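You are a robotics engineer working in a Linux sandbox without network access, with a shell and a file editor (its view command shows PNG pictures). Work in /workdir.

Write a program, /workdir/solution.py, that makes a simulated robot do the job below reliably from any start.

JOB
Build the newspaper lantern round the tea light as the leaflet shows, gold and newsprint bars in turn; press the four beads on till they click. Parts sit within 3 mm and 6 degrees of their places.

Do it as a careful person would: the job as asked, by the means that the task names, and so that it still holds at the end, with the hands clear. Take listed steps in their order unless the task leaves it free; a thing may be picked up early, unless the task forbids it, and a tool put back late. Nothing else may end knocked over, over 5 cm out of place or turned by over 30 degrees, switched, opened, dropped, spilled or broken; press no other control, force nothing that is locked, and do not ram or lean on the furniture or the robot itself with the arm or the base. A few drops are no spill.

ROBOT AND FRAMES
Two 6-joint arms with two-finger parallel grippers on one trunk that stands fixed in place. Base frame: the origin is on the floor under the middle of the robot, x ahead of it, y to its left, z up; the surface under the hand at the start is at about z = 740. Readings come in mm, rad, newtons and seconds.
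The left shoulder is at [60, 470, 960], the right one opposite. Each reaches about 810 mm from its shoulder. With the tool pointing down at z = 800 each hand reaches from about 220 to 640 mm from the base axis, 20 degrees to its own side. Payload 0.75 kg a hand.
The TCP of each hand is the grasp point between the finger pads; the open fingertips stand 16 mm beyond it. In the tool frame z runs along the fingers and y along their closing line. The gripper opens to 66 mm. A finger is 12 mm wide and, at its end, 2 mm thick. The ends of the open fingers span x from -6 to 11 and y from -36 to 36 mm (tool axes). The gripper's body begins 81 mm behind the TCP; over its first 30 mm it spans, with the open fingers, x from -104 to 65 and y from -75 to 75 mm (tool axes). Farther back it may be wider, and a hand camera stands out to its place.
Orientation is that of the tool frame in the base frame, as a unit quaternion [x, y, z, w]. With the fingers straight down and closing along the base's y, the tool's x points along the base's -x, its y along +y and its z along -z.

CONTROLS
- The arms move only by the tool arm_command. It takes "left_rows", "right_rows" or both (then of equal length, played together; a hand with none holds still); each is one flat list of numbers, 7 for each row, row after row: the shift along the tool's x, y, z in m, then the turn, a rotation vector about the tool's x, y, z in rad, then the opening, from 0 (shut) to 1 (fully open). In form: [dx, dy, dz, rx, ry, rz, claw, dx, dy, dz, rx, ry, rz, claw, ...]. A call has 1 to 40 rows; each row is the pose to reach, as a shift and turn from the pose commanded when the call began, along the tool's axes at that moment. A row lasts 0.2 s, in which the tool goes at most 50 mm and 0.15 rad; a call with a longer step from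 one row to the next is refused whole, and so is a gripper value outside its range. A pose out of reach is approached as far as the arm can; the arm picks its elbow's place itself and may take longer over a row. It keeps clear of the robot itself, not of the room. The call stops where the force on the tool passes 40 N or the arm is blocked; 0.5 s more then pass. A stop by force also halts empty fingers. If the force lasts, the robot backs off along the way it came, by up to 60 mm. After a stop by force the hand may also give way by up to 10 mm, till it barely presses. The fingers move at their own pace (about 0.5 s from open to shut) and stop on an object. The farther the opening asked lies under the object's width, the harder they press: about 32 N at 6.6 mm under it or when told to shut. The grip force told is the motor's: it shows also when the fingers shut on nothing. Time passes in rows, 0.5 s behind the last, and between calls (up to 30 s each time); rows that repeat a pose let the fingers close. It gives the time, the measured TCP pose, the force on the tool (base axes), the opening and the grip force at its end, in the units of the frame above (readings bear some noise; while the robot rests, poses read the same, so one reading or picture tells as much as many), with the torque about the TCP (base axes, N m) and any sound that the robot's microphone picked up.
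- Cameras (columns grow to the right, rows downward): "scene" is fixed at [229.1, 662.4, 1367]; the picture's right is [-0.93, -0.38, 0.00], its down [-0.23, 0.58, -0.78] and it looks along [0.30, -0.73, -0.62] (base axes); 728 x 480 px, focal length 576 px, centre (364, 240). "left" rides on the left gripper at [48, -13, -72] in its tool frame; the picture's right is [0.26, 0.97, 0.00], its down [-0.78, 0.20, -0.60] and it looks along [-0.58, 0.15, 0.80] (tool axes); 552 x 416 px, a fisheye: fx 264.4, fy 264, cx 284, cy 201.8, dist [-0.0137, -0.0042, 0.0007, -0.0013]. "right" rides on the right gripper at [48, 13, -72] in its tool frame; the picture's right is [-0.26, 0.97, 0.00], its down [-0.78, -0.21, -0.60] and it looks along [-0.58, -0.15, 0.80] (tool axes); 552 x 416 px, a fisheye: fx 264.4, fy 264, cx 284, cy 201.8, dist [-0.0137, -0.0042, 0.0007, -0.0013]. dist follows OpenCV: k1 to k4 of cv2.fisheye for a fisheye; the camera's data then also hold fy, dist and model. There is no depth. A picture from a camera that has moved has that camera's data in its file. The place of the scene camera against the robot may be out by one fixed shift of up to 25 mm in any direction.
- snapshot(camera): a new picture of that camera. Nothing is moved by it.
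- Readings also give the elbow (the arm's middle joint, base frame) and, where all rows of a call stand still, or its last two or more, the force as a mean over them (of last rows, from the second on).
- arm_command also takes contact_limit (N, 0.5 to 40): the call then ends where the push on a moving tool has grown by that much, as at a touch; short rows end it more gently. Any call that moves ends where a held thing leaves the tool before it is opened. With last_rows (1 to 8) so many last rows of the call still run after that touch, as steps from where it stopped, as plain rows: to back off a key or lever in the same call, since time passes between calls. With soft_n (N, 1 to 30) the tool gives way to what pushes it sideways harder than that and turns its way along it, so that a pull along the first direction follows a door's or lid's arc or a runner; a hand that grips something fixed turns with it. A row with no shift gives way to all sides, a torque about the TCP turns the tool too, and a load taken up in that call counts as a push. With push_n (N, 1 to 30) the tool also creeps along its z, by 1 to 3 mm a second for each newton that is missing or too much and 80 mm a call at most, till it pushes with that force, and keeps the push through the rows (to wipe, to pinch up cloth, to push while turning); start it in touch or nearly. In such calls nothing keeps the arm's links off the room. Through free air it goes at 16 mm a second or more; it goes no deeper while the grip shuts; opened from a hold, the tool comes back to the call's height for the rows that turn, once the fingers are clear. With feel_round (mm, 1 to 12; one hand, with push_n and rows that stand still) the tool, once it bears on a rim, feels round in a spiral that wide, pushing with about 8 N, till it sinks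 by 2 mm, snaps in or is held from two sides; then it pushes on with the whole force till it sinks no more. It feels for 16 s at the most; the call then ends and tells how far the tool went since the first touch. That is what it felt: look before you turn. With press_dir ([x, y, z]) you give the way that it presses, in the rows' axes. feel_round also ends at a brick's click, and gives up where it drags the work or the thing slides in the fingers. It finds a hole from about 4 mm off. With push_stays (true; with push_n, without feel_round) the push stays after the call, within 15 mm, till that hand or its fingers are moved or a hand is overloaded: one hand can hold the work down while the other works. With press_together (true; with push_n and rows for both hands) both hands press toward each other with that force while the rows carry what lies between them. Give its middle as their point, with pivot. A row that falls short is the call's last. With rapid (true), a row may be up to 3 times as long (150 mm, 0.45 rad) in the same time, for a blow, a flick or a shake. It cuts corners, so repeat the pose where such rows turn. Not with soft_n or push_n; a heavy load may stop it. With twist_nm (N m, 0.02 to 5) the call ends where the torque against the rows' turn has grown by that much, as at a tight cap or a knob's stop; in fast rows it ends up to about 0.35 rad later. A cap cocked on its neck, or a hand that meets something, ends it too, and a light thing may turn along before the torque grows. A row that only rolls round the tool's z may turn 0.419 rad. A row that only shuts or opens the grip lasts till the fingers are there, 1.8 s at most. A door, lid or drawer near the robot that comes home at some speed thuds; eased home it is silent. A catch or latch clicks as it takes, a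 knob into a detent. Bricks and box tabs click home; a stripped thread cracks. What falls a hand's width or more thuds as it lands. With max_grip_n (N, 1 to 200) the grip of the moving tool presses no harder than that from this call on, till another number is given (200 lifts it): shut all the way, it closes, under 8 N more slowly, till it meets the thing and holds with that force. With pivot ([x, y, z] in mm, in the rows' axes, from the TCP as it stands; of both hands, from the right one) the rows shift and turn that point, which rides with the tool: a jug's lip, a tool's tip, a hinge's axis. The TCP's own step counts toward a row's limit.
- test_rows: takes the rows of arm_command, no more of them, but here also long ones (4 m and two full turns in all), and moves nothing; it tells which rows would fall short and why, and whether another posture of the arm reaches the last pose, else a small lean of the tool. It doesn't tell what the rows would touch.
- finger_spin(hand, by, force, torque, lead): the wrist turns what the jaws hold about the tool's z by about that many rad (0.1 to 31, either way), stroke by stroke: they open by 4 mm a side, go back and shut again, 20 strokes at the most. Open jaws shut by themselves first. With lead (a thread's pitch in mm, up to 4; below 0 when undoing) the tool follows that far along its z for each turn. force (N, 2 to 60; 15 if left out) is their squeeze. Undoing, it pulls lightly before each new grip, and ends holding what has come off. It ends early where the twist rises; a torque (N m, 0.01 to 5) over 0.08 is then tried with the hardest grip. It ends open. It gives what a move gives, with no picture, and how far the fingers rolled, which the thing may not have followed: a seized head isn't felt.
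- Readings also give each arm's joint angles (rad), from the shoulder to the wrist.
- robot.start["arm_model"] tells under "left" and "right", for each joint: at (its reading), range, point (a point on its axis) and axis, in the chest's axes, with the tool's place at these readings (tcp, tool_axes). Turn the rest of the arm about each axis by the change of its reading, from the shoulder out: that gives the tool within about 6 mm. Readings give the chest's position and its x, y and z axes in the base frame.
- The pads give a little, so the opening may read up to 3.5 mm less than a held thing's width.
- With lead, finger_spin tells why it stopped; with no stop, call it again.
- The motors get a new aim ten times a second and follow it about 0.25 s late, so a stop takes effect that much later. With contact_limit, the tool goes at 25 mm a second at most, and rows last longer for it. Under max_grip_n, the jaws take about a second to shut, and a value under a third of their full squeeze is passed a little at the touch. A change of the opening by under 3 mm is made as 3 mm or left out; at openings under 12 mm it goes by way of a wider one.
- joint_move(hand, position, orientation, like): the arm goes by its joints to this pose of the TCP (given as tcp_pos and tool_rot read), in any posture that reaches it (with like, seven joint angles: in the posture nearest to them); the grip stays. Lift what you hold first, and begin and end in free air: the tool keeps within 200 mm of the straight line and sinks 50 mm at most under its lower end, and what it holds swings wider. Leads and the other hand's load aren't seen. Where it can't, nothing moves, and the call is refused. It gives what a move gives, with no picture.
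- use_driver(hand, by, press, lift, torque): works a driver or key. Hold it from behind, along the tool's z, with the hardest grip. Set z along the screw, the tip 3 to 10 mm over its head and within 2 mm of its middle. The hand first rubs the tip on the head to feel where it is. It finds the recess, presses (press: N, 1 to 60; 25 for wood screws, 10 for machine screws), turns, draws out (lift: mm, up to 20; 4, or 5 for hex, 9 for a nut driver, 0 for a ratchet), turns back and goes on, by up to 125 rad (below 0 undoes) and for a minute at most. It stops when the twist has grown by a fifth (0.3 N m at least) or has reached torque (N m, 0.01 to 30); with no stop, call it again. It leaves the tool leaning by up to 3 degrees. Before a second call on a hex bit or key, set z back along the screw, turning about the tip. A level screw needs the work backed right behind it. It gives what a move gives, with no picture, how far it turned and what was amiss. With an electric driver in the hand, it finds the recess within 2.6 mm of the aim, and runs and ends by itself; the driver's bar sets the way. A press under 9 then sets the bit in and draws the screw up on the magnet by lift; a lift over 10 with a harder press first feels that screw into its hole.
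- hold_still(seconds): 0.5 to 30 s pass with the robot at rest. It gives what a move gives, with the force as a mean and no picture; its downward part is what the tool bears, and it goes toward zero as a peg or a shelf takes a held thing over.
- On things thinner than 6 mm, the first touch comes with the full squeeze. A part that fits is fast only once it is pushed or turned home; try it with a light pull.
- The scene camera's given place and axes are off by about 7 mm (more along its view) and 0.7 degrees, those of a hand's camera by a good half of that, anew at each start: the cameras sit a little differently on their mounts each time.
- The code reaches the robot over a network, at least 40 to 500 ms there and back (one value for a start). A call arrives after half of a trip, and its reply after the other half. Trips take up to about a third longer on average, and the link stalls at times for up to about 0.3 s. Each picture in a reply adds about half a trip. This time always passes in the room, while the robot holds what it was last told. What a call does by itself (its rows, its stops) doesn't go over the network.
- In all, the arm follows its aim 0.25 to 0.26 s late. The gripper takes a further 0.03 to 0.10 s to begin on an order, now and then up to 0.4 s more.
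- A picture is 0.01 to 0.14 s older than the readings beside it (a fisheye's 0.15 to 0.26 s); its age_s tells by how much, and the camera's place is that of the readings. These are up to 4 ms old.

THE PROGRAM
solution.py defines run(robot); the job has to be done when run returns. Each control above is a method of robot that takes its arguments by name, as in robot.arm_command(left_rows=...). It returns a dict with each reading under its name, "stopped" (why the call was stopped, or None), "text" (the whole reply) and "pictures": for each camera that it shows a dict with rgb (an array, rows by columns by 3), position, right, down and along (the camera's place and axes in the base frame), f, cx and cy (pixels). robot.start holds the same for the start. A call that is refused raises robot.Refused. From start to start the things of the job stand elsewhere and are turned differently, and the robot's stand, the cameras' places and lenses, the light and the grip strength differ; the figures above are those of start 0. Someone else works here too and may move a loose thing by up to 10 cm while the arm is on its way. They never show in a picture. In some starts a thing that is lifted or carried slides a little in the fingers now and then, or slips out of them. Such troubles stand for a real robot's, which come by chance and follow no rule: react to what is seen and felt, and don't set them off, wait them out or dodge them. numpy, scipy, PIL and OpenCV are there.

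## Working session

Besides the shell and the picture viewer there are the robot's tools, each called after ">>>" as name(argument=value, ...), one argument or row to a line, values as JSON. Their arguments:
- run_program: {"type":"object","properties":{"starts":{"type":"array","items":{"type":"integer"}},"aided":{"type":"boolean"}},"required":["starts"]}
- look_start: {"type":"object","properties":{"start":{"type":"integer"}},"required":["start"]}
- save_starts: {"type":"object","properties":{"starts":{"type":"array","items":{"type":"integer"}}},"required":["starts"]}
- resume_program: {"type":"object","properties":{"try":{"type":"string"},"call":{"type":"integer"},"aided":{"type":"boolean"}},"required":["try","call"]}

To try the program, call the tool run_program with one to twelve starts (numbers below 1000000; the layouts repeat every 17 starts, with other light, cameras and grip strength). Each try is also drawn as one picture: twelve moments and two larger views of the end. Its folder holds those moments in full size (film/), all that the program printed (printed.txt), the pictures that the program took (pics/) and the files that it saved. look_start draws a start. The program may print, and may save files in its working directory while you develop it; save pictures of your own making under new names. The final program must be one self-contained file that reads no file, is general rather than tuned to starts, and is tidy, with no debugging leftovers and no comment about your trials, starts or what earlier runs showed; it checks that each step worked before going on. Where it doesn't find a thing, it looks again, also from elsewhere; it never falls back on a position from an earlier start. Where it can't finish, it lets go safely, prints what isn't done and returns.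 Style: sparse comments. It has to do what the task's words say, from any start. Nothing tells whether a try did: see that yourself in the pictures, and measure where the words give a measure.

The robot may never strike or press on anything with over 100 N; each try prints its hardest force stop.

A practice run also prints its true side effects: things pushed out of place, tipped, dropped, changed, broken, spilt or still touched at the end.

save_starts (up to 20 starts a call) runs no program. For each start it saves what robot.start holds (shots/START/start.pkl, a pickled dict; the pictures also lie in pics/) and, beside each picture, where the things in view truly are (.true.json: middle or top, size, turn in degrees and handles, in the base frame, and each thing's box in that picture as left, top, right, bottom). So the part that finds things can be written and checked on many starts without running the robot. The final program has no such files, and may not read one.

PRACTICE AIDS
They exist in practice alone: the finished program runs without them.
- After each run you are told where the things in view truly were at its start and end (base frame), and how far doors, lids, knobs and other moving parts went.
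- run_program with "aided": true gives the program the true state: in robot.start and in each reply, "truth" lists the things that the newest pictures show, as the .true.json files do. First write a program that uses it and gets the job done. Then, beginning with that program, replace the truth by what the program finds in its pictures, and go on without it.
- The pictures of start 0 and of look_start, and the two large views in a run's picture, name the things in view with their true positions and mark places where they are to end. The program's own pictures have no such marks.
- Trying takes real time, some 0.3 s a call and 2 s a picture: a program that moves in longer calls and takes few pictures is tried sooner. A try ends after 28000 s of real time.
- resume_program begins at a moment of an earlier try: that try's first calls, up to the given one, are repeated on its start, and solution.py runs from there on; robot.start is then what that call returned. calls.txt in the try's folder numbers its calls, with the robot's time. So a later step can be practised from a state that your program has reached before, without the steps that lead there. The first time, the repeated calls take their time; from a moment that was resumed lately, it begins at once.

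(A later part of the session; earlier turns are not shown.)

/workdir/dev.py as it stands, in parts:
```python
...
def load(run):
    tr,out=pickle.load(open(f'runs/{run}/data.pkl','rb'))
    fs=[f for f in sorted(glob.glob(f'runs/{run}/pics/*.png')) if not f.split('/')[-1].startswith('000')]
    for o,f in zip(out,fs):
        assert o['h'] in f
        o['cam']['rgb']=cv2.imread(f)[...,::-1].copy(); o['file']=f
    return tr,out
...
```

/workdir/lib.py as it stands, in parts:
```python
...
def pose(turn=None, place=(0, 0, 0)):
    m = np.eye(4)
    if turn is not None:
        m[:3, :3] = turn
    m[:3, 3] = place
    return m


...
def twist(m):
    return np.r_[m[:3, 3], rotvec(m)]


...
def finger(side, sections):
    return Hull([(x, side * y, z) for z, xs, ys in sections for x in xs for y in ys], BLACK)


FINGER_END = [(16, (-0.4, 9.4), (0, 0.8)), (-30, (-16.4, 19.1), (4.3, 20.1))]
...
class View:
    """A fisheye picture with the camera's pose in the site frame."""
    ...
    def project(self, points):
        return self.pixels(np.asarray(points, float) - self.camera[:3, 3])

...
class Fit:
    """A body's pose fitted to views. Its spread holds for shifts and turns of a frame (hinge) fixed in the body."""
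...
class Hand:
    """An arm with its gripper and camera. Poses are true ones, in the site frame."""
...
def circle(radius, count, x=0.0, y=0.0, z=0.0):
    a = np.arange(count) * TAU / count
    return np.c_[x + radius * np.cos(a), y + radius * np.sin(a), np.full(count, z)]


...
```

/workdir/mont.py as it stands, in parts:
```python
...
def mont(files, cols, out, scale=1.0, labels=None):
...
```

```bash
cd /workdir; cat src/f_room.py src/g_kinds.py src/i_cell.py
```

```text
# ---------------------------------------------------------------- room to move

def balls(points, radius):
    points = np.vstack(points)
    return np.c_[points, np.full(len(points), radius)]


def circle(radius, count, x=0.0, y=0.0, z=0.0):
    a = np.arange(count) * TAU / count
    return np.c_[x + radius * np.cos(a), y + radius * np.sin(a), np.full(count, z)]


def rim(xs, ys, z):
    corners = np.array([(xs[i], ys[j], z) for i, j in ((0, 0), (0, 1), (1, 1), (1, 0), (0, 0))])
    return [np.linspace(a, b, int(np.linalg.norm(b - a) / 7)) for a, b in zip(corners, corners[1:])]


def moved(place, bulk):
    return np.c_[carry(place, bulk[:, :3]), bulk[:, 3]]


FIXED_BULK = np.vstack([
    balls([np.linspace((*p, FOOT_TOP), (*p, POST_TOP - POST_RADIUS), 16) for p in POSTS], POST_RADIUS),
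    balls([peg.centre + 2 * UP for peg in PEGS], 3.5),
    balls([(x, y, 3) for x in (20, 80) for y in (-180, -240)], 3),
    balls(rim((-158, 118), (-278, 278), -2) + rim((-58, 58), (-58, 58), FOOT_TOP - 2) + [circle(23, 24, z=FOOT_TOP + 2)], 2)])

PALM = [box((-20, 20), (-76, 76), (-105, -81), BLACK), box((20, 65), (-28, 28), (-105, -74), BLACK),
        box((-120, -20), (-22, 22), (-140, -95), BLACK), box((-42, 32), (-35, 35), (-230, -105), BLACK)]
ARM_BULK = np.vstack([balls([(0, y, z) for y in (-30, 30) for z in (5, -25, -55)], 28),
                      balls([(0, y, -95) for y in (-55, 0, 55)] + [(x, 0, -105) for x in (-95, -50, 40)], 36),
                      balls([(0, 0, z) for z in (-140, -180, -220)], 45)])
TIP = np.array([4.5, 0.0, 16.0])


def floor_height(x, y):
    on_board = (x > -160) & (x < 120) & (np.abs(y) < 280)
    return np.where(np.maximum(np.abs(x), np.abs(y)) < FOOT_HALF, FOOT_TOP, np.where(on_board, 0, -BOARD_THICK))


def gripper_gap(tools, width, bulk):
    """How far the gripper stays from a set of balls, for each of many tool poses. The palm gets a margin."""
    hulls = [(hull, side * width / 2, 0) for side in (-1, 1) for hull in FINGERS[side]] + [(hull, 0, 4) for hull in PALM]
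    local = (bulk[None, :, :3] - tools[:, None, :3, 3]) @ tools[:, :3, :3]
    gap = np.full(len(tools), 80.0)
    for hull, y, margin in hulls:
        points = local - (0, y, 0)
        row, column = np.nonzero(np.sum((points - hull.centre) ** 2, 2) < (hull.bound + 35 + bulk[:, 3]) ** 2)
        away = (points[row, column] @ hull.planes[:, :3].T + hull.planes[:, 3]).max(1)
        np.minimum.at(gap, row, away - bulk[column, 3] - margin)
    return gap


def ground_gap(tools, width, wall):
    """How far the gripper stays above the work and before the leaflet, whose foot is at x = wall or beyond."""
    corners = np.vstack([hull.corners + (0, side * width / 2, 0) for side in (-1, 1) for hull in FINGERS[side]]
                        + [hull.corners for hull in PALM])
    x, y, z = np.moveaxis(corners @ tools[:, :3, :3].transpose(0, 2, 1) + tools[:, None, :3, 3], -1, 0)
    # Fingertips may go near the ground; the palm may not.
    allowance = np.where(corners[:, 2] > 0, 4, np.where(corners[:, 2] < -70, -4, 0))
    return np.minimum(z - floor_height(x, y) + allowance, (wall + 0.7 * (z + BOARD_THICK) - x) * 0.8).min(1)


def load_gap(places, load, bulk):
    """How far a part stays from a set of balls, for each of many poses."""
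    points = load[:, :3] @ places[:, :3, :3].transpose(0, 2, 1) + places[:, None, :3, 3]
    away, index = cKDTree(bulk[:, :3]).query(points, k=2)
    return ((away - bulk[index, 3]).min(2) - load[:, 3]).min(1)


def strain(q):
    """A cost for postures in which the arm is inexact: elbow or wrist nearly straight."""
    cost = ((np.maximum(1.0 - q[..., 2], 0) / 0.2) ** 2 + (np.maximum(0.8 - q[..., 4], 0) / 0.25) ** 2
            + 0.04 * (q[..., 3] ** 2 + q[..., 5] ** 2))
    return np.where(np.all((q > LOWEST) & (q < HIGHEST), -1), cost, np.inf)


# ---------------------------------------------------------------- the parts

def turns(count):
    return np.array([pose(rz(k * TAU / count)) for k in range(count)])


def grip_at(x, y, depth, heading, tilt):
    """The tool's pose on a part, with the lower corner of the fingertips at that depth."""
    return pose(rz(heading) @ ry(tilt) @ DOWN, (x, y, depth + 4.9 * abs(np.sin(tilt)))) @ shift(*-TIP)


class Kind:
    """What all parts of one sort share.

    under: from the part's origin down to its underside; mouth: the height at which it meets its place;
    width: the gripper's reading on it; openings: to come down over it and to let it go;
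    grips: tool poses on it, each with a cost.
    """

    def __init__(self, name, shape, bulk, symmetry, under, mouth, width, openings, grips):
        self.name, self.shape, self.bulk, self.turns = name, shape, bulk, turns(symmetry)
        self.under, self.mouth, self.width, (self.wide, self.loose) = under, mouth, width, openings
        self.grips, self.fees = (np.array(a) for a in zip(*grips))


TILTS = np.arange(-0.9, 0.65, 0.1)


def bar_kind(name, stuff):
    return Kind(name,
                [Cylinder((x, 0, -7), (x, 0, 7), EYE_RADIUS, stuff) for x in (-SPAN, SPAN)]
                + [Cylinder((-33, 0, z), (33, 0, z), 3.5, stuff, rims=False) for z in (-3.5, 3.5)],
                balls([circle(6.5, 8, x, 0, z) for x in (-SPAN, SPAN) for z in (-3.5, 3.5)]
                      + [np.linspace((-30, 0, z), (30, 0, z), 11) for z in (-3.5, 3.5)], 3.5),
                2, 7, POST_TOP, 4.8, (19, 12),
                [(grip_at(x, 0, -5, 0, tilt), (x / 22) ** 2 + (tilt / 0.6) ** 2)
                 for x in (-18, -9, 0, 9, 18) for tilt in TILTS if abs(x - 16 * np.tan(tilt)) < 22])


GOLD_BAR, NEWS_BAR = bar_kind('gold bar', GOLD), bar_kind('newsprint bar', NEWS)
BARS = (GOLD_BAR, NEWS_BAR)
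CROWN = Kind('crown',
             [Cylinder((x, y, -4), (x, y, 4), EYE_RADIUS, GOLD) for x, y in POSTS]
             + [Cylinder((*p * 0.58, 0), (*p * 0.85, 0), 3, GOLD, rims=False) for p in POSTS]
             + hoop(32.5, 4, -2, RED) + hoop(32.5, 4, 2, RED),
             np.vstack([balls([circle(6, 8, *p) for p in POSTS], 4), balls([circle(32.5, 40, z=z) for z in (-2, 2)], 2),
                        balls([(*p * s, 0) for p in POSTS for s in (0.64, 0.72, 0.8)], 3)]),
             4, 4, POST_TOP, 2.5, (18, 10),
             [(pose(rz(a)) @ grip_at(32.5, 0, -3.3, heading, tilt), (a / 0.5) ** 2 + (tilt / 0.4) ** 2)
              for a in (-0.35, 0, 0.35) for heading in (-np.pi / 2, np.pi / 2) for tilt in TILTS[1::2]])
LIGHT = Kind('tea light',
             [Cylinder((0, 0, 0), (0, 0, 18), 19, WHITE), Cylinder((0, 0, 18), (0, 0, 34), 3, GOLD, rims=False)],
             balls([circle(15, 16, z=4), circle(15, 16, z=14), (0, 0, 24), (0, 0, 32)], 4),
             24, 0, FOOT_TOP + 4.5, 35.7, (51, 44),
             [(grip_at(0, 0, 7, 0, tilt), (tilt / 0.5) ** 2) for tilt in TILTS])
BEAD = Kind('bead', [Ball((0, 0, 0), 8.8, GREEN)], balls([(0, 0, 0)], 9), 24, 7, POST_TOP, 16.5, (28, 23),
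            [(pose(ry(tilt) @ DOWN) @ shift(-TIP[0], 0, -13), min((tilt / 0.7) ** 2, 1 + abs(tilt)))
             for tilt in np.arange(-3.15, 3.1, 0.15)])


class Part:
    def __init__(self, kind, place, spread):
        self.kind, self.rest, self.spread = kind, place, spread
        self.hand, self.grasp, self.built = None, None, False

    @property
    def place(self):
        return self.hand.tool @ self.grasp if self.hand else self.rest

    @place.setter
    def place(self, place):
        self.rest, self.grasp = place, inv(self.hand.tool) @ place if self.hand else None

    @property
    def body(self):
        return self.kind.shape, self.place

    @property
    def bulk(self):
        return moved(self.place, self.kind.bulk)


# ---------------------------------------------------------------- moving about and looking

class Trouble(Exception):
    """A step did not go as it should."""


class Cell:
    """The two hands among the parts."""

    def __init__(self, robot):
        self.robot, self.hands = robot, [Hand(robot, 'left'), Hand(robot, 'right')]
        self.parts, self.foot, self.wall = [], pose(), 152.0

    def other(self, hand):
        return self.hands[hand is self.hands[0]]

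    def bulk(self, without=None):
        return np.vstack([FIXED_BULK] + [p.bulk for p in self.parts if p is not without and not p.hand])

    def gap(self, tools, width, bulk):
        near = cKDTree(tools[:, :3, 3]).query(bulk[:, :3], distance_upper_bound=230)[0] < np.inf
        return np.minimum(gripper_gap(tools, width, bulk[near]), ground_gap(tools, width, self.wall))

    def rate(self, hand, tools, widths, bulk, rises=(0,), comfort=6.0):
        """A cost for each tool pose, and for the way straight up from it; infinite where it won't do."""
        flat = tools.reshape(-1, 4, 4)
        cost = np.maximum(strain(hand.gauge.joints(flat)), strain(hand.gauge.joints(shift(z=rises[-1]) @ flat)) - 1)
        gap = np.full(len(flat), 80.0)
        for rise in rises:
            for width in widths:
                fit = np.flatnonzero(cost < np.inf)
                if len(fit):
                    gap[fit] = np.minimum(gap[fit], self.gap(shift(z=rise) @ flat[fit], width, bulk))
                    cost[gap < 0.1 * comfort] = np.inf
        return (cost + 3 * np.maximum(1 - gap / comfort, 0) ** 2).reshape(tools.shape[:-2])

    @staticmethod
    def arm_bulk(hand, q=None):
        q = hand.q if q is None else q
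        tool = hand.gauge.tool(q)
        wrist = hand.gauge.tool(q * [1, 1, 1, 1, 0, 1])
        forearm = carry(tool, (0, 0, -HAND)) - np.arange(1, 6)[:, None] * 60 * wrist[:3, 2]
        return np.vstack([moved(tool, ARM_BULK), balls([forearm], 45)])

    def apart(self, hand, path, bulk):
        """The least room between an arm on its path and a set of balls."""
        own = np.vstack([self.arm_bulk(hand, q) for q in path])
        return (cdist(own[:, :3], bulk[:, :3]) - own[:, 3:] - bulk[:, 3]).min()

    def route(self, hand, goal):
        """Joint readings along a way to the goal, raised at the shoulder as far as the things below ask for."""
        count = int(np.abs((goal - hand.q) * [4, 4, 3, 2, 2, 1]).max() / 0.25) + 5
        share = np.linspace(0, 1, 2 * count + 1)[:, None]
        hump = np.sin(np.pi * share) ** 0.7 * np.eye(6)[1]
        bulk, best = self.bulk(), None
        for lift in (0, 0.05, 0.1, 0.16, 0.24, 0.34, 0.48):
            path = hand.q + (goal - hand.q) * share - lift * np.nan_to_num(hump)
            tools = np.array([hand.gauge.tool(q) for q in path])
            gap = self.gap(tools, max(hand.width, hand.opening), bulk)
            if hand.load:
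                places, load = tools @ hand.load.grasp, hand.load.kind.bulk
                gap = np.minimum(gap, load_gap(places, load, bulk))
                gap = np.minimum(gap, [np.min(moved(p, load) @ [0, 0, 1, -1]) for p in places])
            gone = np.linalg.norm(tools[:, :3, 3] - tools[[0, -1], None, :3, 3], axis=2)
            spare = (gap - np.minimum((gap[[0, -1], None] + 0.15 * gone).min(0) - 2, 25)).min()
            if best is None or spare > best[0] + 1:
                best = spare, path[2::2]
            if spare >= 0:
                break
        return best[1]

    def travel(self, hand, tool):
        goal, other = hand.gauge.exact_joints(tool), self.other(hand)
        if strain(goal) == np.inf:
            raise Trouble('a pose is out of reach')
        self.travel_joints(hand, goal)

    def travel_joints(self, hand, goal):
        other = self.other(hand)
        if not hand.synced:
            hand.sync(hand.q)
        path = self.route(hand, goal)
        if not other.load and self.apart(hand, path, self.arm_bulk(other)) < min(
                20, self.apart(hand, [hand.q], self.arm_bulk(other)) - 3):
            self.park(other)
        hand.trim = np.zeros(6)
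        hand.follow(path)
        self.check(hand)

    def park(self, hand):
        home = backward(hand.side, pose(DOWN, (330, hand.side * 400, 1000)))
        if np.abs(hand.q - home).max() > 0.1:
            if not hand.synced:
                hand.sync(hand.q)
            hand.follow(self.route(hand, home))

    def check(self, hand):
        """Raises if the last move was cut short or the hand has lost what it held."""
        part = hand.load
        if part and ('left the tool' in (hand.stopped or '') or hand.width < part.kind.width * 0.4):
            self.parts.remove(part)
            hand.load = None
            raise Trouble(f'a {part.kind.name} slipped from the fingers')
        if hand.stopped:
            raise Trouble(hand.stopped)

    def blockers(self, hand):
        other = self.other(hand)
        return finger_bodies(hand.tool, hand.width) + finger_bodies(other.tool, other.width) + [(PALM, other.tool)]

    def bodies(self, without=None):
        return [p.body for p in self.parts if p is not without] + [(TABLE_TOP, pose())]

    def look(self, hand, picture=None):
        """Takes a picture and lets the board and the foot in it correct the arm's gauge."""
        picture = picture or hand.snapshot()
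        doubt, tool = hand.gauge.doubt(hand.q), hand.tool
        view = View(picture, tool @ hand.mount)
        sights = [(view, BOARD + FOOT, self.blockers(hand) + self.bodies())]
        sure = np.diag(doubt)[:3].max() < 5
        for reaches in ((10, 4, 4), (40, 20, 8, 4, 4))[not sure:]:
            fit = Fit(sights, pose(), doubt, reaches, hinge=tool)
            view.trusted = fit.cover > 0.6 and fit.count > 15
            if view.trusted:
                hand.gauge.learn(hand.q, inv(fit.place) @ tool, fit.spread)
                break
        view.camera, view.blockers = hand.tool @ hand.mount, self.blockers(hand)
        log('  look', hand.name, twist(inv(tool) @ hand.tool) * [1, 1, 1, 57, 57, 57], round(fit.cover, 2), fit.count)
        return view

    def fit(self, part, views, spread, reaches, hinge=np.eye(4)):
        others = self.bodies(part) + [(BOARD, pose()), (FOOT + PEGS, self.foot)]
        fit = Fit([(view, part.kind.shape, view.blockers + others) for view in views], part.place, spread, reaches, hinge=hinge)
        log('  fit', part.kind.name, twist(inv(part.place) @ fit.place) * [1, 1, 1, 57, 57, 57], round(fit.cover, 2), fit.count)
        return fit

    def vantage(self, hand, points, directions, distances, fees=0.0, avoid=None):
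        """Brings a hand's camera to see some points from one of the directions, past the other hand's gripper."""
        target, other = points.mean(0), self.other(hand)
        eyes = np.array([target + d * directions for d in distances]).reshape(-1, 3)
        fees = np.ravel([fees + np.zeros(len(directions)) + 0.7 * k for k in range(len(distances))])
        along = unit(target - eyes)
        across = unit(np.cross(along, UP + [1e-3, 0, 0]))
        frames = np.tile(np.eye(4), (len(eyes), 1, 1))
        frames[:, :3] = np.stack([np.cross(across, along), across, along, eyes], -1)
        # The target is to show just above the fingertips.
        mounts = np.array([pose(rz(roll) @ ry(0.3)) @ shift(*-hand.mount[:3, 3]) for roll in np.arange(8) * TAU / 8])
        tools = frames[:, None] @ mounts
        cost = 0.4 * self.rate(hand, tools, (GAPE,), self.bulk(), comfort=150) + fees[:, None]
        avoid = [other.q] if avoid is None else avoid
        bulk = np.vstack([self.arm_bulk(other, q) for q in avoid])
        gripper = finger_bodies(other.gauge.tool(avoid[0]), other.width) + [(PALM, other.gauge.tool(avoid[0]))]
        best = np.inf, None
        for i, j in zip(*np.unravel_index(np.argsort(cost, None), cost.shape)):
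            if cost[i, j] >= best[0]:
                break
            hidden = np.mean(cast(gripper, eyes[i], unit(points - eyes[i]))[0] < np.linalg.norm(points - eyes[i], axis=1) - 3)
            q = hand.gauge.exact_joints(tools[i, j])
            total = cost[i, j] + 6 * hidden + 0.1 * np.abs(q - hand.q).max()
            if total < best[0] and strain(q) < np.inf and self.apart(hand, [q], bulk) > 8:
                best = total, q
        if best[1] is None:
            raise Trouble('no view of the work')
        hand.opening = GAPE
        log('  vantage', round(best[0], 2), best[1])
        if np.abs(best[1] - hand.q).max() > 0.1:
            self.travel_joints(hand, best[1])
```

```bash
cd /workdir; cat src/j_find.py src/k_job.py; cat aided.py dev.py mont.py
```

```text
# ---------------------------------------------------------------- finding things

def plane(xs, ys, z):
    """Points of a level plane as a picture: x along the rows, y down the columns."""
    return np.stack(np.broadcast_arrays(xs[None, :], ys[:, None], float(z)), -1)


def likeness(view, stuff, tolerance=0.16):
    return np.exp(-0.5 * np.sum((view.looks[..., :2] - view.blue[:2] - LOOKS[stuff, :2]) ** 2, -1) / tolerance ** 2)


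def find_site(views):
    """The rough pose of the board and the foot, from views whose cameras are given in the base frame."""
    xs, ys, table = np.arange(0, 1000, 5.0), np.arange(-800, 800, 5.0), 740 + BOARD_THICK
    maps = np.zeros((len(ys), len(xs), 2), np.float32)
    for view in views:
        for k, (stuff, z) in enumerate(((BLUE, table), (BROWN, table + FOOT_TOP))):
            pixels = view.project(plane(xs, ys, z))
            lit = view.looks[..., 2] > view.blue[2] - 0.95
            maps[..., k] += view.sample(np.float32(lit * (likeness(view, stuff, 0.12) - 0.3)), pixels) * view.shows(pixels)
    best = (-np.inf,)
    for yaw in np.arange(-0.4, 0.41, 0.05):
        x, y, _ = np.moveaxis(plane(np.arange(-250, 251, 5.0), np.arange(-380, 381, 5.0), 0) @ rz(yaw), -1, 0)
        foot, out = np.maximum(np.abs(x), np.abs(y)) < FOOT_HALF, np.maximum(np.abs(x + 20) - 140, np.abs(y) - 280)
        pattern = np.float32(np.dstack([(out < 0) * 1.0 - (out > 0) * (out < 50) - 4 * foot, 3 * foot]))
        _, score, _, (i, j) = cv2.minMaxLoc(cv2.matchTemplate(maps, pattern, cv2.TM_CCORR))
        best = max(best, (score, yaw, xs[i] + 250, ys[j] + 380))
    return pose(rz(best[1]), (*best[2:], table))


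def dome(elevations, count):
    return np.array([rz(a) @ ry(-e)[:, 0] for e in elevations for a in np.arange(count) * TAU / count])


STEEP, AROUND = dome((0.85, 1.1, 1.4), 8), dome((0.45, 0.7, 0.95), 18)


class Finder(Cell):
    def calibrate(self, hand):
        """Finds how the camera truly sits on the hand, from pictures of the fingers at two openings."""
        shots = [(self.robot.start['pictures'][hand.name], hand.width)]
        hand.grip(30)
        shots.append((hand.snapshot(), hand.width))
        hand.grip(GAPE)
        sights = [(View(picture, hand.mount),
                   [finger(side, [(z, xs, np.add(ys, width / 2)) for z, xs, ys in FINGER_END]) for side in (-1, 1)], [])
                  for picture, width in shots]
        fit = Fit(sights, pose(), [3] * 3 + [0.005] * 3, (25, 10, 4, 4))
        log('calibrate', twist(fit.place), fit.cover)
        hand.mount = inv(fit.place) @ hand.mount

    def locate(self, hand):
        """Finds the board and the foot with one hand's camera, from the start or else from higher up."""
        picture = self.robot.start['pictures'][hand.name]
        for x, y in ((300, 150), (400, 250), (400, 60), (None, None)):
            hand.gauge = Gauge(hand.side, find_site([View(picture, forward(hand.side, hand.q) @ hand.mount)]))
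            if self.look(hand, picture).trusted:
                return
            if x:
                hand.sync(backward(hand.side, pose(ry(-0.25) @ DOWN, (x, hand.side * (y + 60), 1060))))
                picture = hand.snapshot()
        raise Trouble('the board with the foot is not to be seen')

    def survey(self):
        views = []
        for hand in self.hands:
            for x, y in ((-90, 85), (70, 85), (70, 235), (-90, 235)):
                self.vantage(hand, np.array([(x, hand.side * y, 0.0)]), STEEP, (225, 255), 6 * (1 - STEEP[:, 2]))
                views.append(self.look(hand))
        return views


# ---------------------------------------------------------------- the job

def slot(x, y, z, yaw=0.0):
    return pose(rz(yaw), (x, y, z))


def layer(index):
    z = FOOT_TOP + 7 + 14 * index
    return [slot(0, s, z) if index % 2 else slot(s, 0, z, np.pi / 2) for s in (SPAN, -SPAN)]


STEPS = ([(LIGHT, [slot(0, 0, FOOT_TOP)])] + [(BARS[i % 2], layer(i)) for i in range(4)]
         + [(CROWN, [slot(0, 0, 78)]), (BEAD, [slot(x, y, 89) for x, y in POSTS[::-1]])])


def offset(part, seat):
    """How far the part's points are from a seat, sideways and upward, at the most."""
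    points = part.kind.bulk[:, :3]
    moves = carry(part.place, points) - np.array([carry(seat @ turn, points) for turn in part.kind.turns])
    moves = moves[np.argmin(np.abs(moves).sum((1, 2)))]
    if len(part.kind.turns) > 4:
        moves[:, :2] = moves[:, :2].mean(0)
    return np.linalg.norm(moves[:, :2], axis=1).max(), moves[:, 2].max()


class Builder(Finder):
    def rate_release(self, hand, kind, tools, bulk):
        top = max(POST_TOP + 10 - tools[..., 2, 3].min(), 20)
        return self.rate(hand, tools, (kind.width + 2, kind.loose), bulk, np.linspace(2, top, 4))

    def plan(self, part, targets, fees=0.0):
        """The cheapest way to take a part to one of the targets: cost, hand, the part's turn, grip, target."""
        kind, best = part.kind, (np.inf,)
        for hand in self.hands:
            take = self.rate(hand, (part.place @ kind.turns)[:, None] @ kind.grips, (kind.wide,), self.bulk(), (0, 15, 40))
            usable = np.flatnonzero(np.isfinite(take.min(0)))
            if len(usable):
                give = self.rate_release(hand, kind, targets[:, None] @ kind.grips[usable], self.bulk(part))
                cost = give + np.reshape(fees, (-1, 1)) + take.min(0)[usable] + kind.fees[usable]
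                target, grip = np.unravel_index(np.argmin(cost), cost.shape)
                if cost.min() < best[0]:
                    best = cost.min(), hand, kind.turns[np.argmin(take[:, usable[grip]])], kind.grips[usable[grip]], target
        return best

    def confirm(self, part, hand):
        """Looks whether a loose part still lies where it did, and refines its pose."""
        fit = self.fit(part, [self.look(hand)], part.spread, (12, 5, 4))
        if fit.cover < 0.45 or fit.count < 8:
            self.parts.remove(part)
            raise Trouble(f'a {part.kind.name} is not where it was')
        part.place = fit.place

    def pick(self, hand, part, grip):
        kind = part.kind
        hover = shift(z=42) @ part.place @ grip
        hand.opening = GAPE if self.gap(hover[None], GAPE, self.bulk())[0] > 12 else kind.wide
        self.travel(hand, hover)
        self.confirm(part, hand)
        hand.opening = kind.wide
        for _ in range(3):
            hand.settle(part.place @ grip, TIP, (1.5, 0.9, 1.3), 3)
            self.check(hand)
            self.confirm(part, hand)
            miss = twist(shift(*-TIP) @ inv(hand.tool) @ part.place @ grip @ shift(*TIP))
            if np.all(np.abs(miss[:3]) < (2.5, 1.4, 2.2)):
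                break
        hand.grip(0)
        log('  shut', hand.width, miss * [1, 1, 1, 57, 57, 57])
        part.hand, hand.load = hand, part
        part.grasp = shift(*TIP) @ untwist(miss * [1, 0, 1, 0, 1, 0]) @ shift(*-TIP) @ inv(grip)
        self.check(hand)
        hand.line(shift(z=40) @ hand.tool, 15)
        self.check(hand)

    def release(self, hand, rise):
        part = hand.load
        part.rest, part.hand, hand.load = part.place, None, None
        hand.grip(part.kind.loose)
        hand.line(shift(z=rise) @ hand.tool, 12)
        self.check(hand)

    def measure(self, hand, cameras):
        """Finds the foot and the held part in new pictures."""
        part, views = hand.load, [self.look(h) for h in cameras]
        others = self.bodies() + [(BOARD, pose())]
        foot = Fit([(view, FOOT, view.blockers + others) for view in views], self.foot,
                   (0.6, 0.6, 0.2, 0.001, 0.001, 0.008), (4, 4), prior=pose())
        self.foot = foot.place
        spread = np.array([3, 0.8, 3, 0.03, 0.12, 0.025]) * np.repeat([1, 0.01 if part.kind is BEAD else 1], 3)
        fit = self.fit(part, views, spread, (14, 7, 4, 4), inv(part.grasp) @ shift(*TIP))
        part.place = fit.place
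        log('  foot', twist(self.foot) * [1, 1, 1, 57, 57, 57], 'part', twist(part.place) * [1, 1, 1, 57, 57, 57])
        return fit

    def put(self, hand, place):
        part, watcher = hand.load, self.other(hand)
        kind = part.kind
        seats = place @ kind.turns
        cost = self.rate_release(hand, kind, self.foot @ seats @ inv(part.grasp), self.bulk())
        seat = seats[np.argmin(cost)]
        touch, above = (z + kind.under - seat[2, 3] for z in (kind.mouth, POST_TOP + 14))
        bottom = 2.5 if kind is BEAD else 0.5

        def goal(rise):
            return shift(z=rise) @ self.foot @ seat @ inv(part.grasp)

        self.travel(hand, goal(above))
        sight = unit(carry(goal(touch) @ hand.mount, (0, 0, 0)) - part.place[:3, 3])
        self.vantage(watcher, carry(shift(z=touch) @ seat, kind.bulk[::3, :3]), AROUND, (170, 200, 240),
                     3 * (AROUND @ sight) ** 2, [hand.gauge.exact_joints(goal(r)) for r in (touch, 0, above + 15)])
        if above > touch + 20:
            hand.line(goal(touch + 14), 12)
        self.measure(hand, (hand, watcher))
        for _ in range(3):
            for _ in range(3):
                hand.settle(goal(touch + 4), part.grasp[:3, 3], (0.6, 0.6, 1.5))
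                self.check(hand)
                self.measure(hand, (hand, watcher))
                log('  offset', offset(part, self.foot @ seat))
                if offset(part, self.foot @ seat)[0] < 1.2:
                    break
            depth = max(touch - 10, bottom)
            hand.line(goal(depth), 2.5)
            self.check(hand)
            self.measure(hand, (hand, watcher))
            aside, up = offset(part, self.foot @ seat)
            log('  entered', aside, up, touch)
            if aside < 2.5 and up < touch - 2:
                break
            hand.line(shift(z=14) @ hand.tool, 5)
        else:
            raise Trouble(f'a {kind.name} does not go into its place')
        if depth > bottom:
            hand.line(shift(z=bottom - up) @ hand.tool, 6)
            self.check(hand)
        self.release(hand, above)
        part.place = self.foot @ seat
        fit = self.fit(part, [self.look(hand), self.look(watcher)], (1.5, 1.5, 4, 0.03, 0.06, 0.03), (10, 4, 4))
        part.place, part.built = fit.place, True
        log('  placed', offset(part, self.foot @ seat))

    def fill(self, kind, places):
        """Puts one part of a kind into one of the places, and tells which."""
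        targets = np.vstack([self.foot @ place @ kind.turns for place in places])
        plans = [(self.plan(part, targets), part) for part in self.parts if part.kind is kind and not part.built]
        (cost, hand, turn, grip, target), part = min(plans, key=lambda entry: entry[0][0])
        log('=====', kind.name, [round(p[0][0], 1) for p in plans], hand.name, part.place[:3, 3], twist(grip @ shift(*TIP) @ pose(DOWN)))
        part.place = part.place @ turn
        self.pick(hand, part, grip)
        self.put(hand, places[target // len(kind.turns)])
        return target // len(kind.turns)
# dev scaffolding: truth for detection, logging
import sys,pickle,time; sys.path.insert(0,'/workdir')
import lib
from lib import *
np.set_printoptions(precision=2,suppress=True,linewidth=200)
KIND={'gold bar':GOLD_BAR,'newsprint bar':NEWS_BAR,'bangle crown':CROWN,'battery tea light':LIGHT,'top bead':BEAD}
KINDS={k.name:k for k in KIND.values()}
FLAT=np.diag(np.square([3,3,.2,.003,.003,.1]))
class Spy:
    def __init__(s,robot):
        s.r=robot; s.start=robot.start; s.truth=robot.start.get('truth',[]); s.n=0; s.times=[]; s.clock=robot.start.get('time_s',0); s.last=time.time()
        if s.clock!=0 or 'left_width' not in s.start: s.start=pickle.load(open('/workdir/shots/0/start.pkl','rb'))
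    def __getattr__(s,name):
        def f(**k):
            t0=time.time(); r=getattr(s.r,name)(**k); s.times.append((name,time.time()-t0,t0-s.last,r.get('time_s'))); s.last=time.time(); s.truth=r.get('truth',s.truth); s.n+=1
            t=[l for l in r['text'].split('\n') if 'click' in l or 'sound' in l or 'hear' in l or 'thud' in l]
            if t or r.get('stopped'): print('  !!',name,r.get('stopped'),t)
            return r
        return f
def truth(tr,S): return [(KIND[t['name']],pose(rz(np.radians(t['yaw'])),np.array(t['centre'])-S[:3,3]+[0,0,{LIGHT:-18,BEAD:-1}.get(KIND[t['name']],0)]),t['tilt']) for t in tr if t['name'] in KIND]
class Aided(Builder):
    keep=False
    def __init__(s,robot):
        super().__init__(Spy(robot)); s.book=[]
    def begin(s):
        tr=s.robot.start['truth']; F=[t['centre'] for t in tr if t['name']=='lantern foot'][0]; s.S=shift(F[0],F[1],752)
        s.parts=[Part(k,p,FLAT*(np.diag([1,1,1,1,1,1e-4]) if k in(BEAD,LIGHT) else 1)) for k,p,t in truth(tr,s.S)]
        for h in s.hands: s.calibrate(h); s.locate(h)
    def say(s,P):
        T=truth(s.robot.truth,s.S)
        if not T: return ''
        k,p,t=min(T,key=lambda a:np.linalg.norm(a[1][:3,3]-P[:3,3])); return f"TRUE {k.name} {p[:3,3]} yaw {np.degrees(yaw_of(p)):.0f} tilt {t}"
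    def fit(s,part,*a,**k):
        f=super().fit(part,*a,**k); print('     ',f.place[:3,3],s.say(f.place),'call',s.robot.n); return f
    def look(s,h,*a):
        v=super().look(h,*a)
        s.book.append(dict(tag='',rgb=v.rgb.astype('u1') if s.keep else None,h=h.name,cam=dict(f=v.focal[0],fy=v.focal[1],cx=v.centre[0],cy=v.centre[1],dist=v.dist),camera=v.camera,tools=[x.tool for x in s.hands],widths=[x.width for x in s.hands],truth=s.robot.truth,parts=[(p.kind.name,p.place,bool(p.hand)) for p in s.parts]))
        return v
    def dump(s,name):
        H=[{k:v for k,v in h.__dict__.items() if k not in('robot','load','reply')} for h in s.hands]
        pickle.dump((H,[(p.kind.name,p.place,p.spread,p.built) for p in s.parts],s.foot,s.S,s.robot.n),open(name,'wb')); print('dumped',name,s.robot.n)
    def restore(s,name):
        H,P,s.foot,s.S,s.robot.n=pickle.load(open(name,'rb'))
        for h,d in zip(s.hands,H): h.__dict__.update(d)
        s.parts=[]
        for k,p,sp,b in P: s.parts.append(Part(KINDS[k],p,sp)); s.parts[-1].built=b
    def save(s): pickle.dump(s.book,open('log.pkl','wb')); pickle.dump(s.robot.times,open('times.pkl','wb'))
import pickle,glob,cv2,numpy as np
from mont import mont
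np.set_printoptions(precision=2,suppress=True,linewidth=200)
def load(run):
    tr,out=pickle.load(open(f'runs/{run}/data.pkl','rb'))
    fs=[f for f in sorted(glob.glob(f'runs/{run}/pics/*.png')) if not f.split('/')[-1].startswith('000')]
    for o,f in zip(out,fs):
        assert o['h'] in f
        o['cam']['rgb']=cv2.imread(f)[...,::-1].copy(); o['file']=f
    return tr,out
from lib import *
def campose(c): return pose(np.c_[c['right'],c['down'],c['along']],c['position'])
def draw(view,bodies=None,fits=(),scale=2):
    im=cv2.resize(view.rgb[...,::-1].astype('u1'),None,fx=scale,fy=scale,interpolation=cv2.INTER_CUBIC)
    def dots(P,col):
        for (x,y),c in zip((view.project(P)+0.5)*scale-0.5,col):
            if abs(x)<5000 and abs(y)<5000: cv2.circle(im,(int(round(x)),int(round(y))),1,c,-1)
    for solids,place in bodies or []:
        loc=carry(inv(place),view.camera[:3,3])
        for s in solids:
            p,_=s.outline(loc,1/70); dots(carry(place,p),[(255,0,255)]*len(p))
    for f in fits:
        if f.count: dots(f.edges[0].points,[(0,255,0) if g else (0,0,255) for g in f.good])
    return im
def calib(D,h):
    sights=[]
    for o in D:
        if o['tag']=='open' and o['h']==h:
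            v=View(o['cam'],inv(o['M'])@campose(o['cam']))
            ends=[finger(s,[(z,xs,np.add(ys,o['w']/2)) for z,xs,ys in FINGER_END]) for s in (-1,1)]
            sights.append((v,ends,[]))
    f=Fit(sights,pose(),[3]*3+[.005]*3,reaches=(25,10,4,4))
    return inv(f.place)@sights[0][0].camera, sights[0][0].camera, f
def located(run):
    tr,D=load(run); F=np.array([t['centre'] for t in tr if t['name']=='lantern foot'][0]); S=shift(F[0],F[1],752)
    mount={h:calib(D,h) for h in ('left','right')}
    for o in D:
        m,nom,_=mount[o['h']]
        o['read']=campose(o['cam'])@inv(nom); tool=inv(S)@o['read']
        v=View(o['cam'],tool@m)
        f=Fit([(v,BOARD+FOOT,finger_bodies(tool,o['w'])+[(TABLE_TOP,pose())])],pose(),[20,20,20,.1,.1,.1],reaches=(40,20,8,4,4))
        v.camera=inv(f.place)@v.camera; o['v']=v; o['fit']=f; o['tool']=inv(f.place)@tool; o['S']=S
    return tr,D,S
def rect(v,o,ex,ey,xs,ys):
    u,w=np.meshgrid(xs,ys); P=np.array(o,float)+u[...,None]*np.array(ex)+w[...,None]*np.array(ey)
    return cv2.remap(v.rgb,v.project(P).astype('f4'),None,cv2.INTER_CUBIC).clip(0,255).astype('u1')[...,::-1].copy()
def grid(im,xs,ys,d):
    for x in np.arange(np.ceil(xs.min()/d)*d,xs.max(),d):
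        for y in np.arange(np.ceil(ys.min()/d)*d,ys.max(),d):
            cv2.circle(im,(int(np.argmin(abs(xs-x))),int(np.argmin(abs(ys-y)))),1,(0,0,255) if abs(x*y)>1e-6 else (255,0,0),-1)
    return im

import sys, cv2, numpy as np
def mont(files, cols, out, scale=1.0, labels=None):
    ims=[cv2.imread(f) if isinstance(f,str) else f for f in files]
    h=max(i.shape[0] for i in ims); w=max(i.shape[1] for i in ims)
    rows=(len(ims)+cols-1)//cols
    M=np.zeros((rows*h,cols*w,3),np.uint8)
    for k,i in enumerate(ims):
        i=i.copy()
        if labels: cv2.putText(i,str(labels[k]),(5,20),0,0.7,(0,0,255),2)
        M[k//cols*h:k//cols*h+i.shape[0],k%cols*w:k%cols*w+i.shape[1]]=i
    if scale!=1: M=cv2.resize(M,None,fx=scale,fy=scale,interpolation=cv2.INTER_AREA if scale<1 else cv2.INTER_CUBIC)
    cv2.imwrite(out,M)
if __name__=='__main__':
    mont(sys.argv[4:],int(sys.argv[2]),sys.argv[1],float(sys.argv[3]),[f.split('/')[-1][:-4] for f in sys.argv[4:]])
```

```bash
cd /workdir; cat runs/021_start6/printed.txt; ls runs/021_start6 runs/021_start6/pics; head -30 runs/017_start0/printed.txt; cat runs/021_start6/calls.txt | cut -c1-200 | head -40
```

```text
calibrate [-3.64  2.53  0.53 -0.    0.   -0.  ] 0.6055979643765903
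  look left [-3.   14.72 -1.95  2.36  1.07  0.66] 1.0 183
calibrate [-5.66 -3.75  2.59  0.    0.   -0.  ] 0.6266666666666667
  look right [-18.71 -38.03  -3.74  -5.85   3.29  -4.37] 0.99 189
  vantage 0.4 [0.85 0.7  1.09 0.17 1.42 0.71]
  look left [ 5.64 -2.56  1.69 -0.71  0.34 -0.05] 0.97 222
  vantage 0.54 [0.67 0.71 1.14 0.28 0.98 2.  ]
  look left [ 1.47  1.54  1.41 -0.34  0.03  0.02] 0.85 265
  vantage 0.43 [0.34 0.7  1.14 0.42 1.32 1.73]
  look left [ 0.37 -1.05 -0.24  0.05 -0.15  0.02] 0.93 117
  vantage 0.42 [0.67 0.45 1.51 0.13 1.35 1.33]
  look left [-0.85 -0.3  -0.63  0.21 -0.2  -0.13] 0.99 93
  vantage 0.38 [0.68 0.44 1.56 0.1  1.26 0.53]
  look right [-1.03 -0.2  -1.63  0.05  0.21  0.38] 0.89 221
  vantage 0.42 [0.46 0.73 1.1  0.24 1.31 1.07]
  look right [0.22 0.05 1.54 0.14 0.41 0.18] 0.82 202
  vantage 0.39 [0.18 0.58 1.36 0.24 1.3  0.76]
  look right [-1.74  3.71 -0.74 -0.17 -0.   -0.11] 0.88 106
  vantage 0.39 [ 0.47  0.56  1.42 -0.05  1.63  0.41]
  look right [-1.09  0.59  0.32  0.   -0.1   0.22] 0.9 139
runs/021_start6:
calls.txt
film
film.png
log.pkl
pics
printed.txt
solution.py
times.pkl
truth.pkl

runs/021_start6/pics:
000_left.json
000_left.png
000_right.json
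000_right.png
000_scene.json
000_scene.png
002_left.json
002_left.png
005_right.json
005_right.png
010_left.json
010_left.png
013_left.json
013_left.png
015_left.json
015_left.png
018_left.json
018_left.png
021_right.json
021_right.png
024_right.json
024_right.png
026_right.json
026_right.png
029_right.json
029_right.png
  look left [-2.92  4.09 -0.51 -2.64 -1.21  1.53] 0.94 141
  look right [-2.15 -6.94 -1.12  1.23  2.74 -1.33] 0.93 152
===== tea light [np.float64(1.1)] right [-141.   53.    0.] [ 0.    0.    8.91  0.   -0.4   0.  ]
  look right [-0.16 -5.16 -1.96 -0.05 -0.35 -0.29] 0.9 149
  fit tea light [-0.53 -1.56 -0.    0.   -0.   -0.  ] 0.02 2
      [-139.35   53.04   -0.  ] TRUE bead [-157.  -23.    7.] yaw 141 tilt 0 call 17
TROUBLE a tea light is not where it was
dumped state0_1.pkl 17
time 8.283635139465332
===== tea light [np.float64(1.7)] left [-96. 121.   0.] [0.   0.   8.91 0.   0.4  0.  ]
  look left [ 0.53 -1.6  -0.16 -0.39  0.17  0.08] 1.0 136
  fit tea light [-0.16 -0.28 -0.03 -0.    0.   -0.  ] 0.96 57
      [-96.09 120.69  -0.03] TRUE tea light [-96. 121.   0.] yaw -76 tilt 0 call 20
    settle [ 1.17 -0.38  1.12]
  look left [ 0.31  0.01  0.27  0.01  0.01 -0.01] 1.0 79
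  fit tea light [-0.07  0.33 -0.15 -0.01  0.    0.  ] 0.94 82
      [-96.24 120.99  -0.17] TRUE tea light [-96. 121.   0.] yaw -76 tilt 0 call 22
  shut 35.5 [ 0.56  0.79  0.78 -0.12  0.5   0.08]
  vantage 1.58 [ 0.45  0.86  1.28  1.1   0.92 -0.92]
  look left [ 0.78  0.6   0.12 -0.03 -0.17 -0.02] 0.86 265
  look right [-0.35 -0.43 -0.2   0.1   0.02 -0.07] 0.89 202
  fit tea light [-0.69 -0.27  0.11 -0.27  3.54  0.04] 0.73 75
      [-0.73  0.49 34.54] TRUE tea light [-2.  1. 34.] yaw 30 tilt 1 call 29
  foot [-0.01  0.01 -0.05 -0.    0.01  0.01] part [ -0.73   0.49  34.54  -3.39   1.72 119.08]
    settle [-1.83  1.91 -3.71]
    settle [ 0.58 -1.04  1.11]
    settle [-0.36 -0.2  -2.05]
    settle [ 0.63 -0.67  4.56]
  look left [-0.18 -0.09 -0.01 -0.01 -0.01 -0.02] 0.88 254
  look right [-0.21  0.07  0.05 -0.02 -0.01 -0.02] 0.9 192
1 1.0 s arm_command
2 1.2 s snapshot
3 2.3 s arm_command
4 3.6 s arm_command
5 3.7 s snapshot
6 4.9 s arm_command
7 6.0 s joint_move
8 8.9 s arm_command
9 9.0 s snapshot
10 13.8 s arm_command
11 13.9 s snapshot
12 16.8 s arm_command
13 16.9 s snapshot
14 19.7 s arm_command
15 19.9 s snapshot
16 20.9 s joint_move
17 23.2 s arm_command
18 23.3 s snapshot
19 26.4 s arm_command
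20 26.5 s snapshot
21 29.1 s arm_command
22 29.3 s snapshot
23 31.9 s arm_command
24 32.1 s snapshot
```

```bash
cd /workdir; cat > t15.py <<'E'
from dev import *
import json
def pic(f):
    j=json.load(open(f+'.json')); j['rgb']=cv2.imread(f+'.png')[...,::-1].copy(); return j
st=pickle.load(open('shots/6/start.pkl','rb'))
class R: start=st
ims=[]
for name,n in (('left','002'),('right','005')):
    h=Hand(R,name)
    p0,p1=pic(f'runs/021_start6/pics/000_{name}'),pic(f'runs/021_start6/pics/{n}_{name}')
    print(p1.keys(),h.width)
    for w1 in (28,29,30,31):
        shots=[(p0,h.width),(p1,w1)]
        sights=[(View(p,h.mount),[finger(side,[(z,xs,np.add(ys,w/2)) for z,xs,ys in FINGER_END]) for side in (-1,1)],[]) for p,w in shots]
        fit=Fit(sights,pose(),[3]*3+[.005]*3,(25,10,4,4))
        print(w1,twist(fit.place),fit.cover,fit.count)
        if w1==30:
            k=0
            for (v,s,_),e in zip(sights,fit.edges):
                im=cv2.resize(v.rgb[...,::-1].astype('u1'),None,fx=2,fy=2,interpolation=cv2.INTER_CUBIC)
                g=fit.good[k:k+len(e.points)]; k+=len(e.points)
                for (x,y),gg in zip((v.project(e.points)+.5)*2-.5,g): cv2.circle(im,(int(x),int(y)),2,(0,255,0) if gg else (0,0,255),-1)
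                ims.append(im[300:])
mont(ims,2,'v/a.png',0.8)
E
python t15.py
```

```text
dict_keys(['position', 'right', 'down', 'along', 'f', 'cx', 'cy', 'fy', 'dist', 'model', 'age_s', 'rgb']) 66.1
28 [-3.55  2.68  0.7   0.    0.    0.  ] 0.4107142857142857 161
29 [-3.4   2.76  0.1   0.    0.    0.  ] 0.49746192893401014 196
30 [-3.61  2.54  0.48 -0.    0.   -0.  ] 0.6040609137055838 238
31 [-3.74  2.47  0.6  -0.    0.   -0.  ] 0.6071428571428571 238
dict_keys(['position', 'right', 'down', 'along', 'f', 'cx', 'cy', 'fy', 'dist', 'model', 'age_s', 'rgb']) 66.1
28 [-5.64 -3.82  2.72  0.    0.   -0.  ] 0.42133333333333334 158
29 [-5.59 -3.86  2.58  0.    0.   -0.  ] 0.5146666666666667 193
30 [-5.63 -3.74  2.54  0.    0.   -0.  ] 0.6266666666666667 235
31 [-5.73 -3.68  2.59  0.    0.   -0.  ] 0.608 228
```

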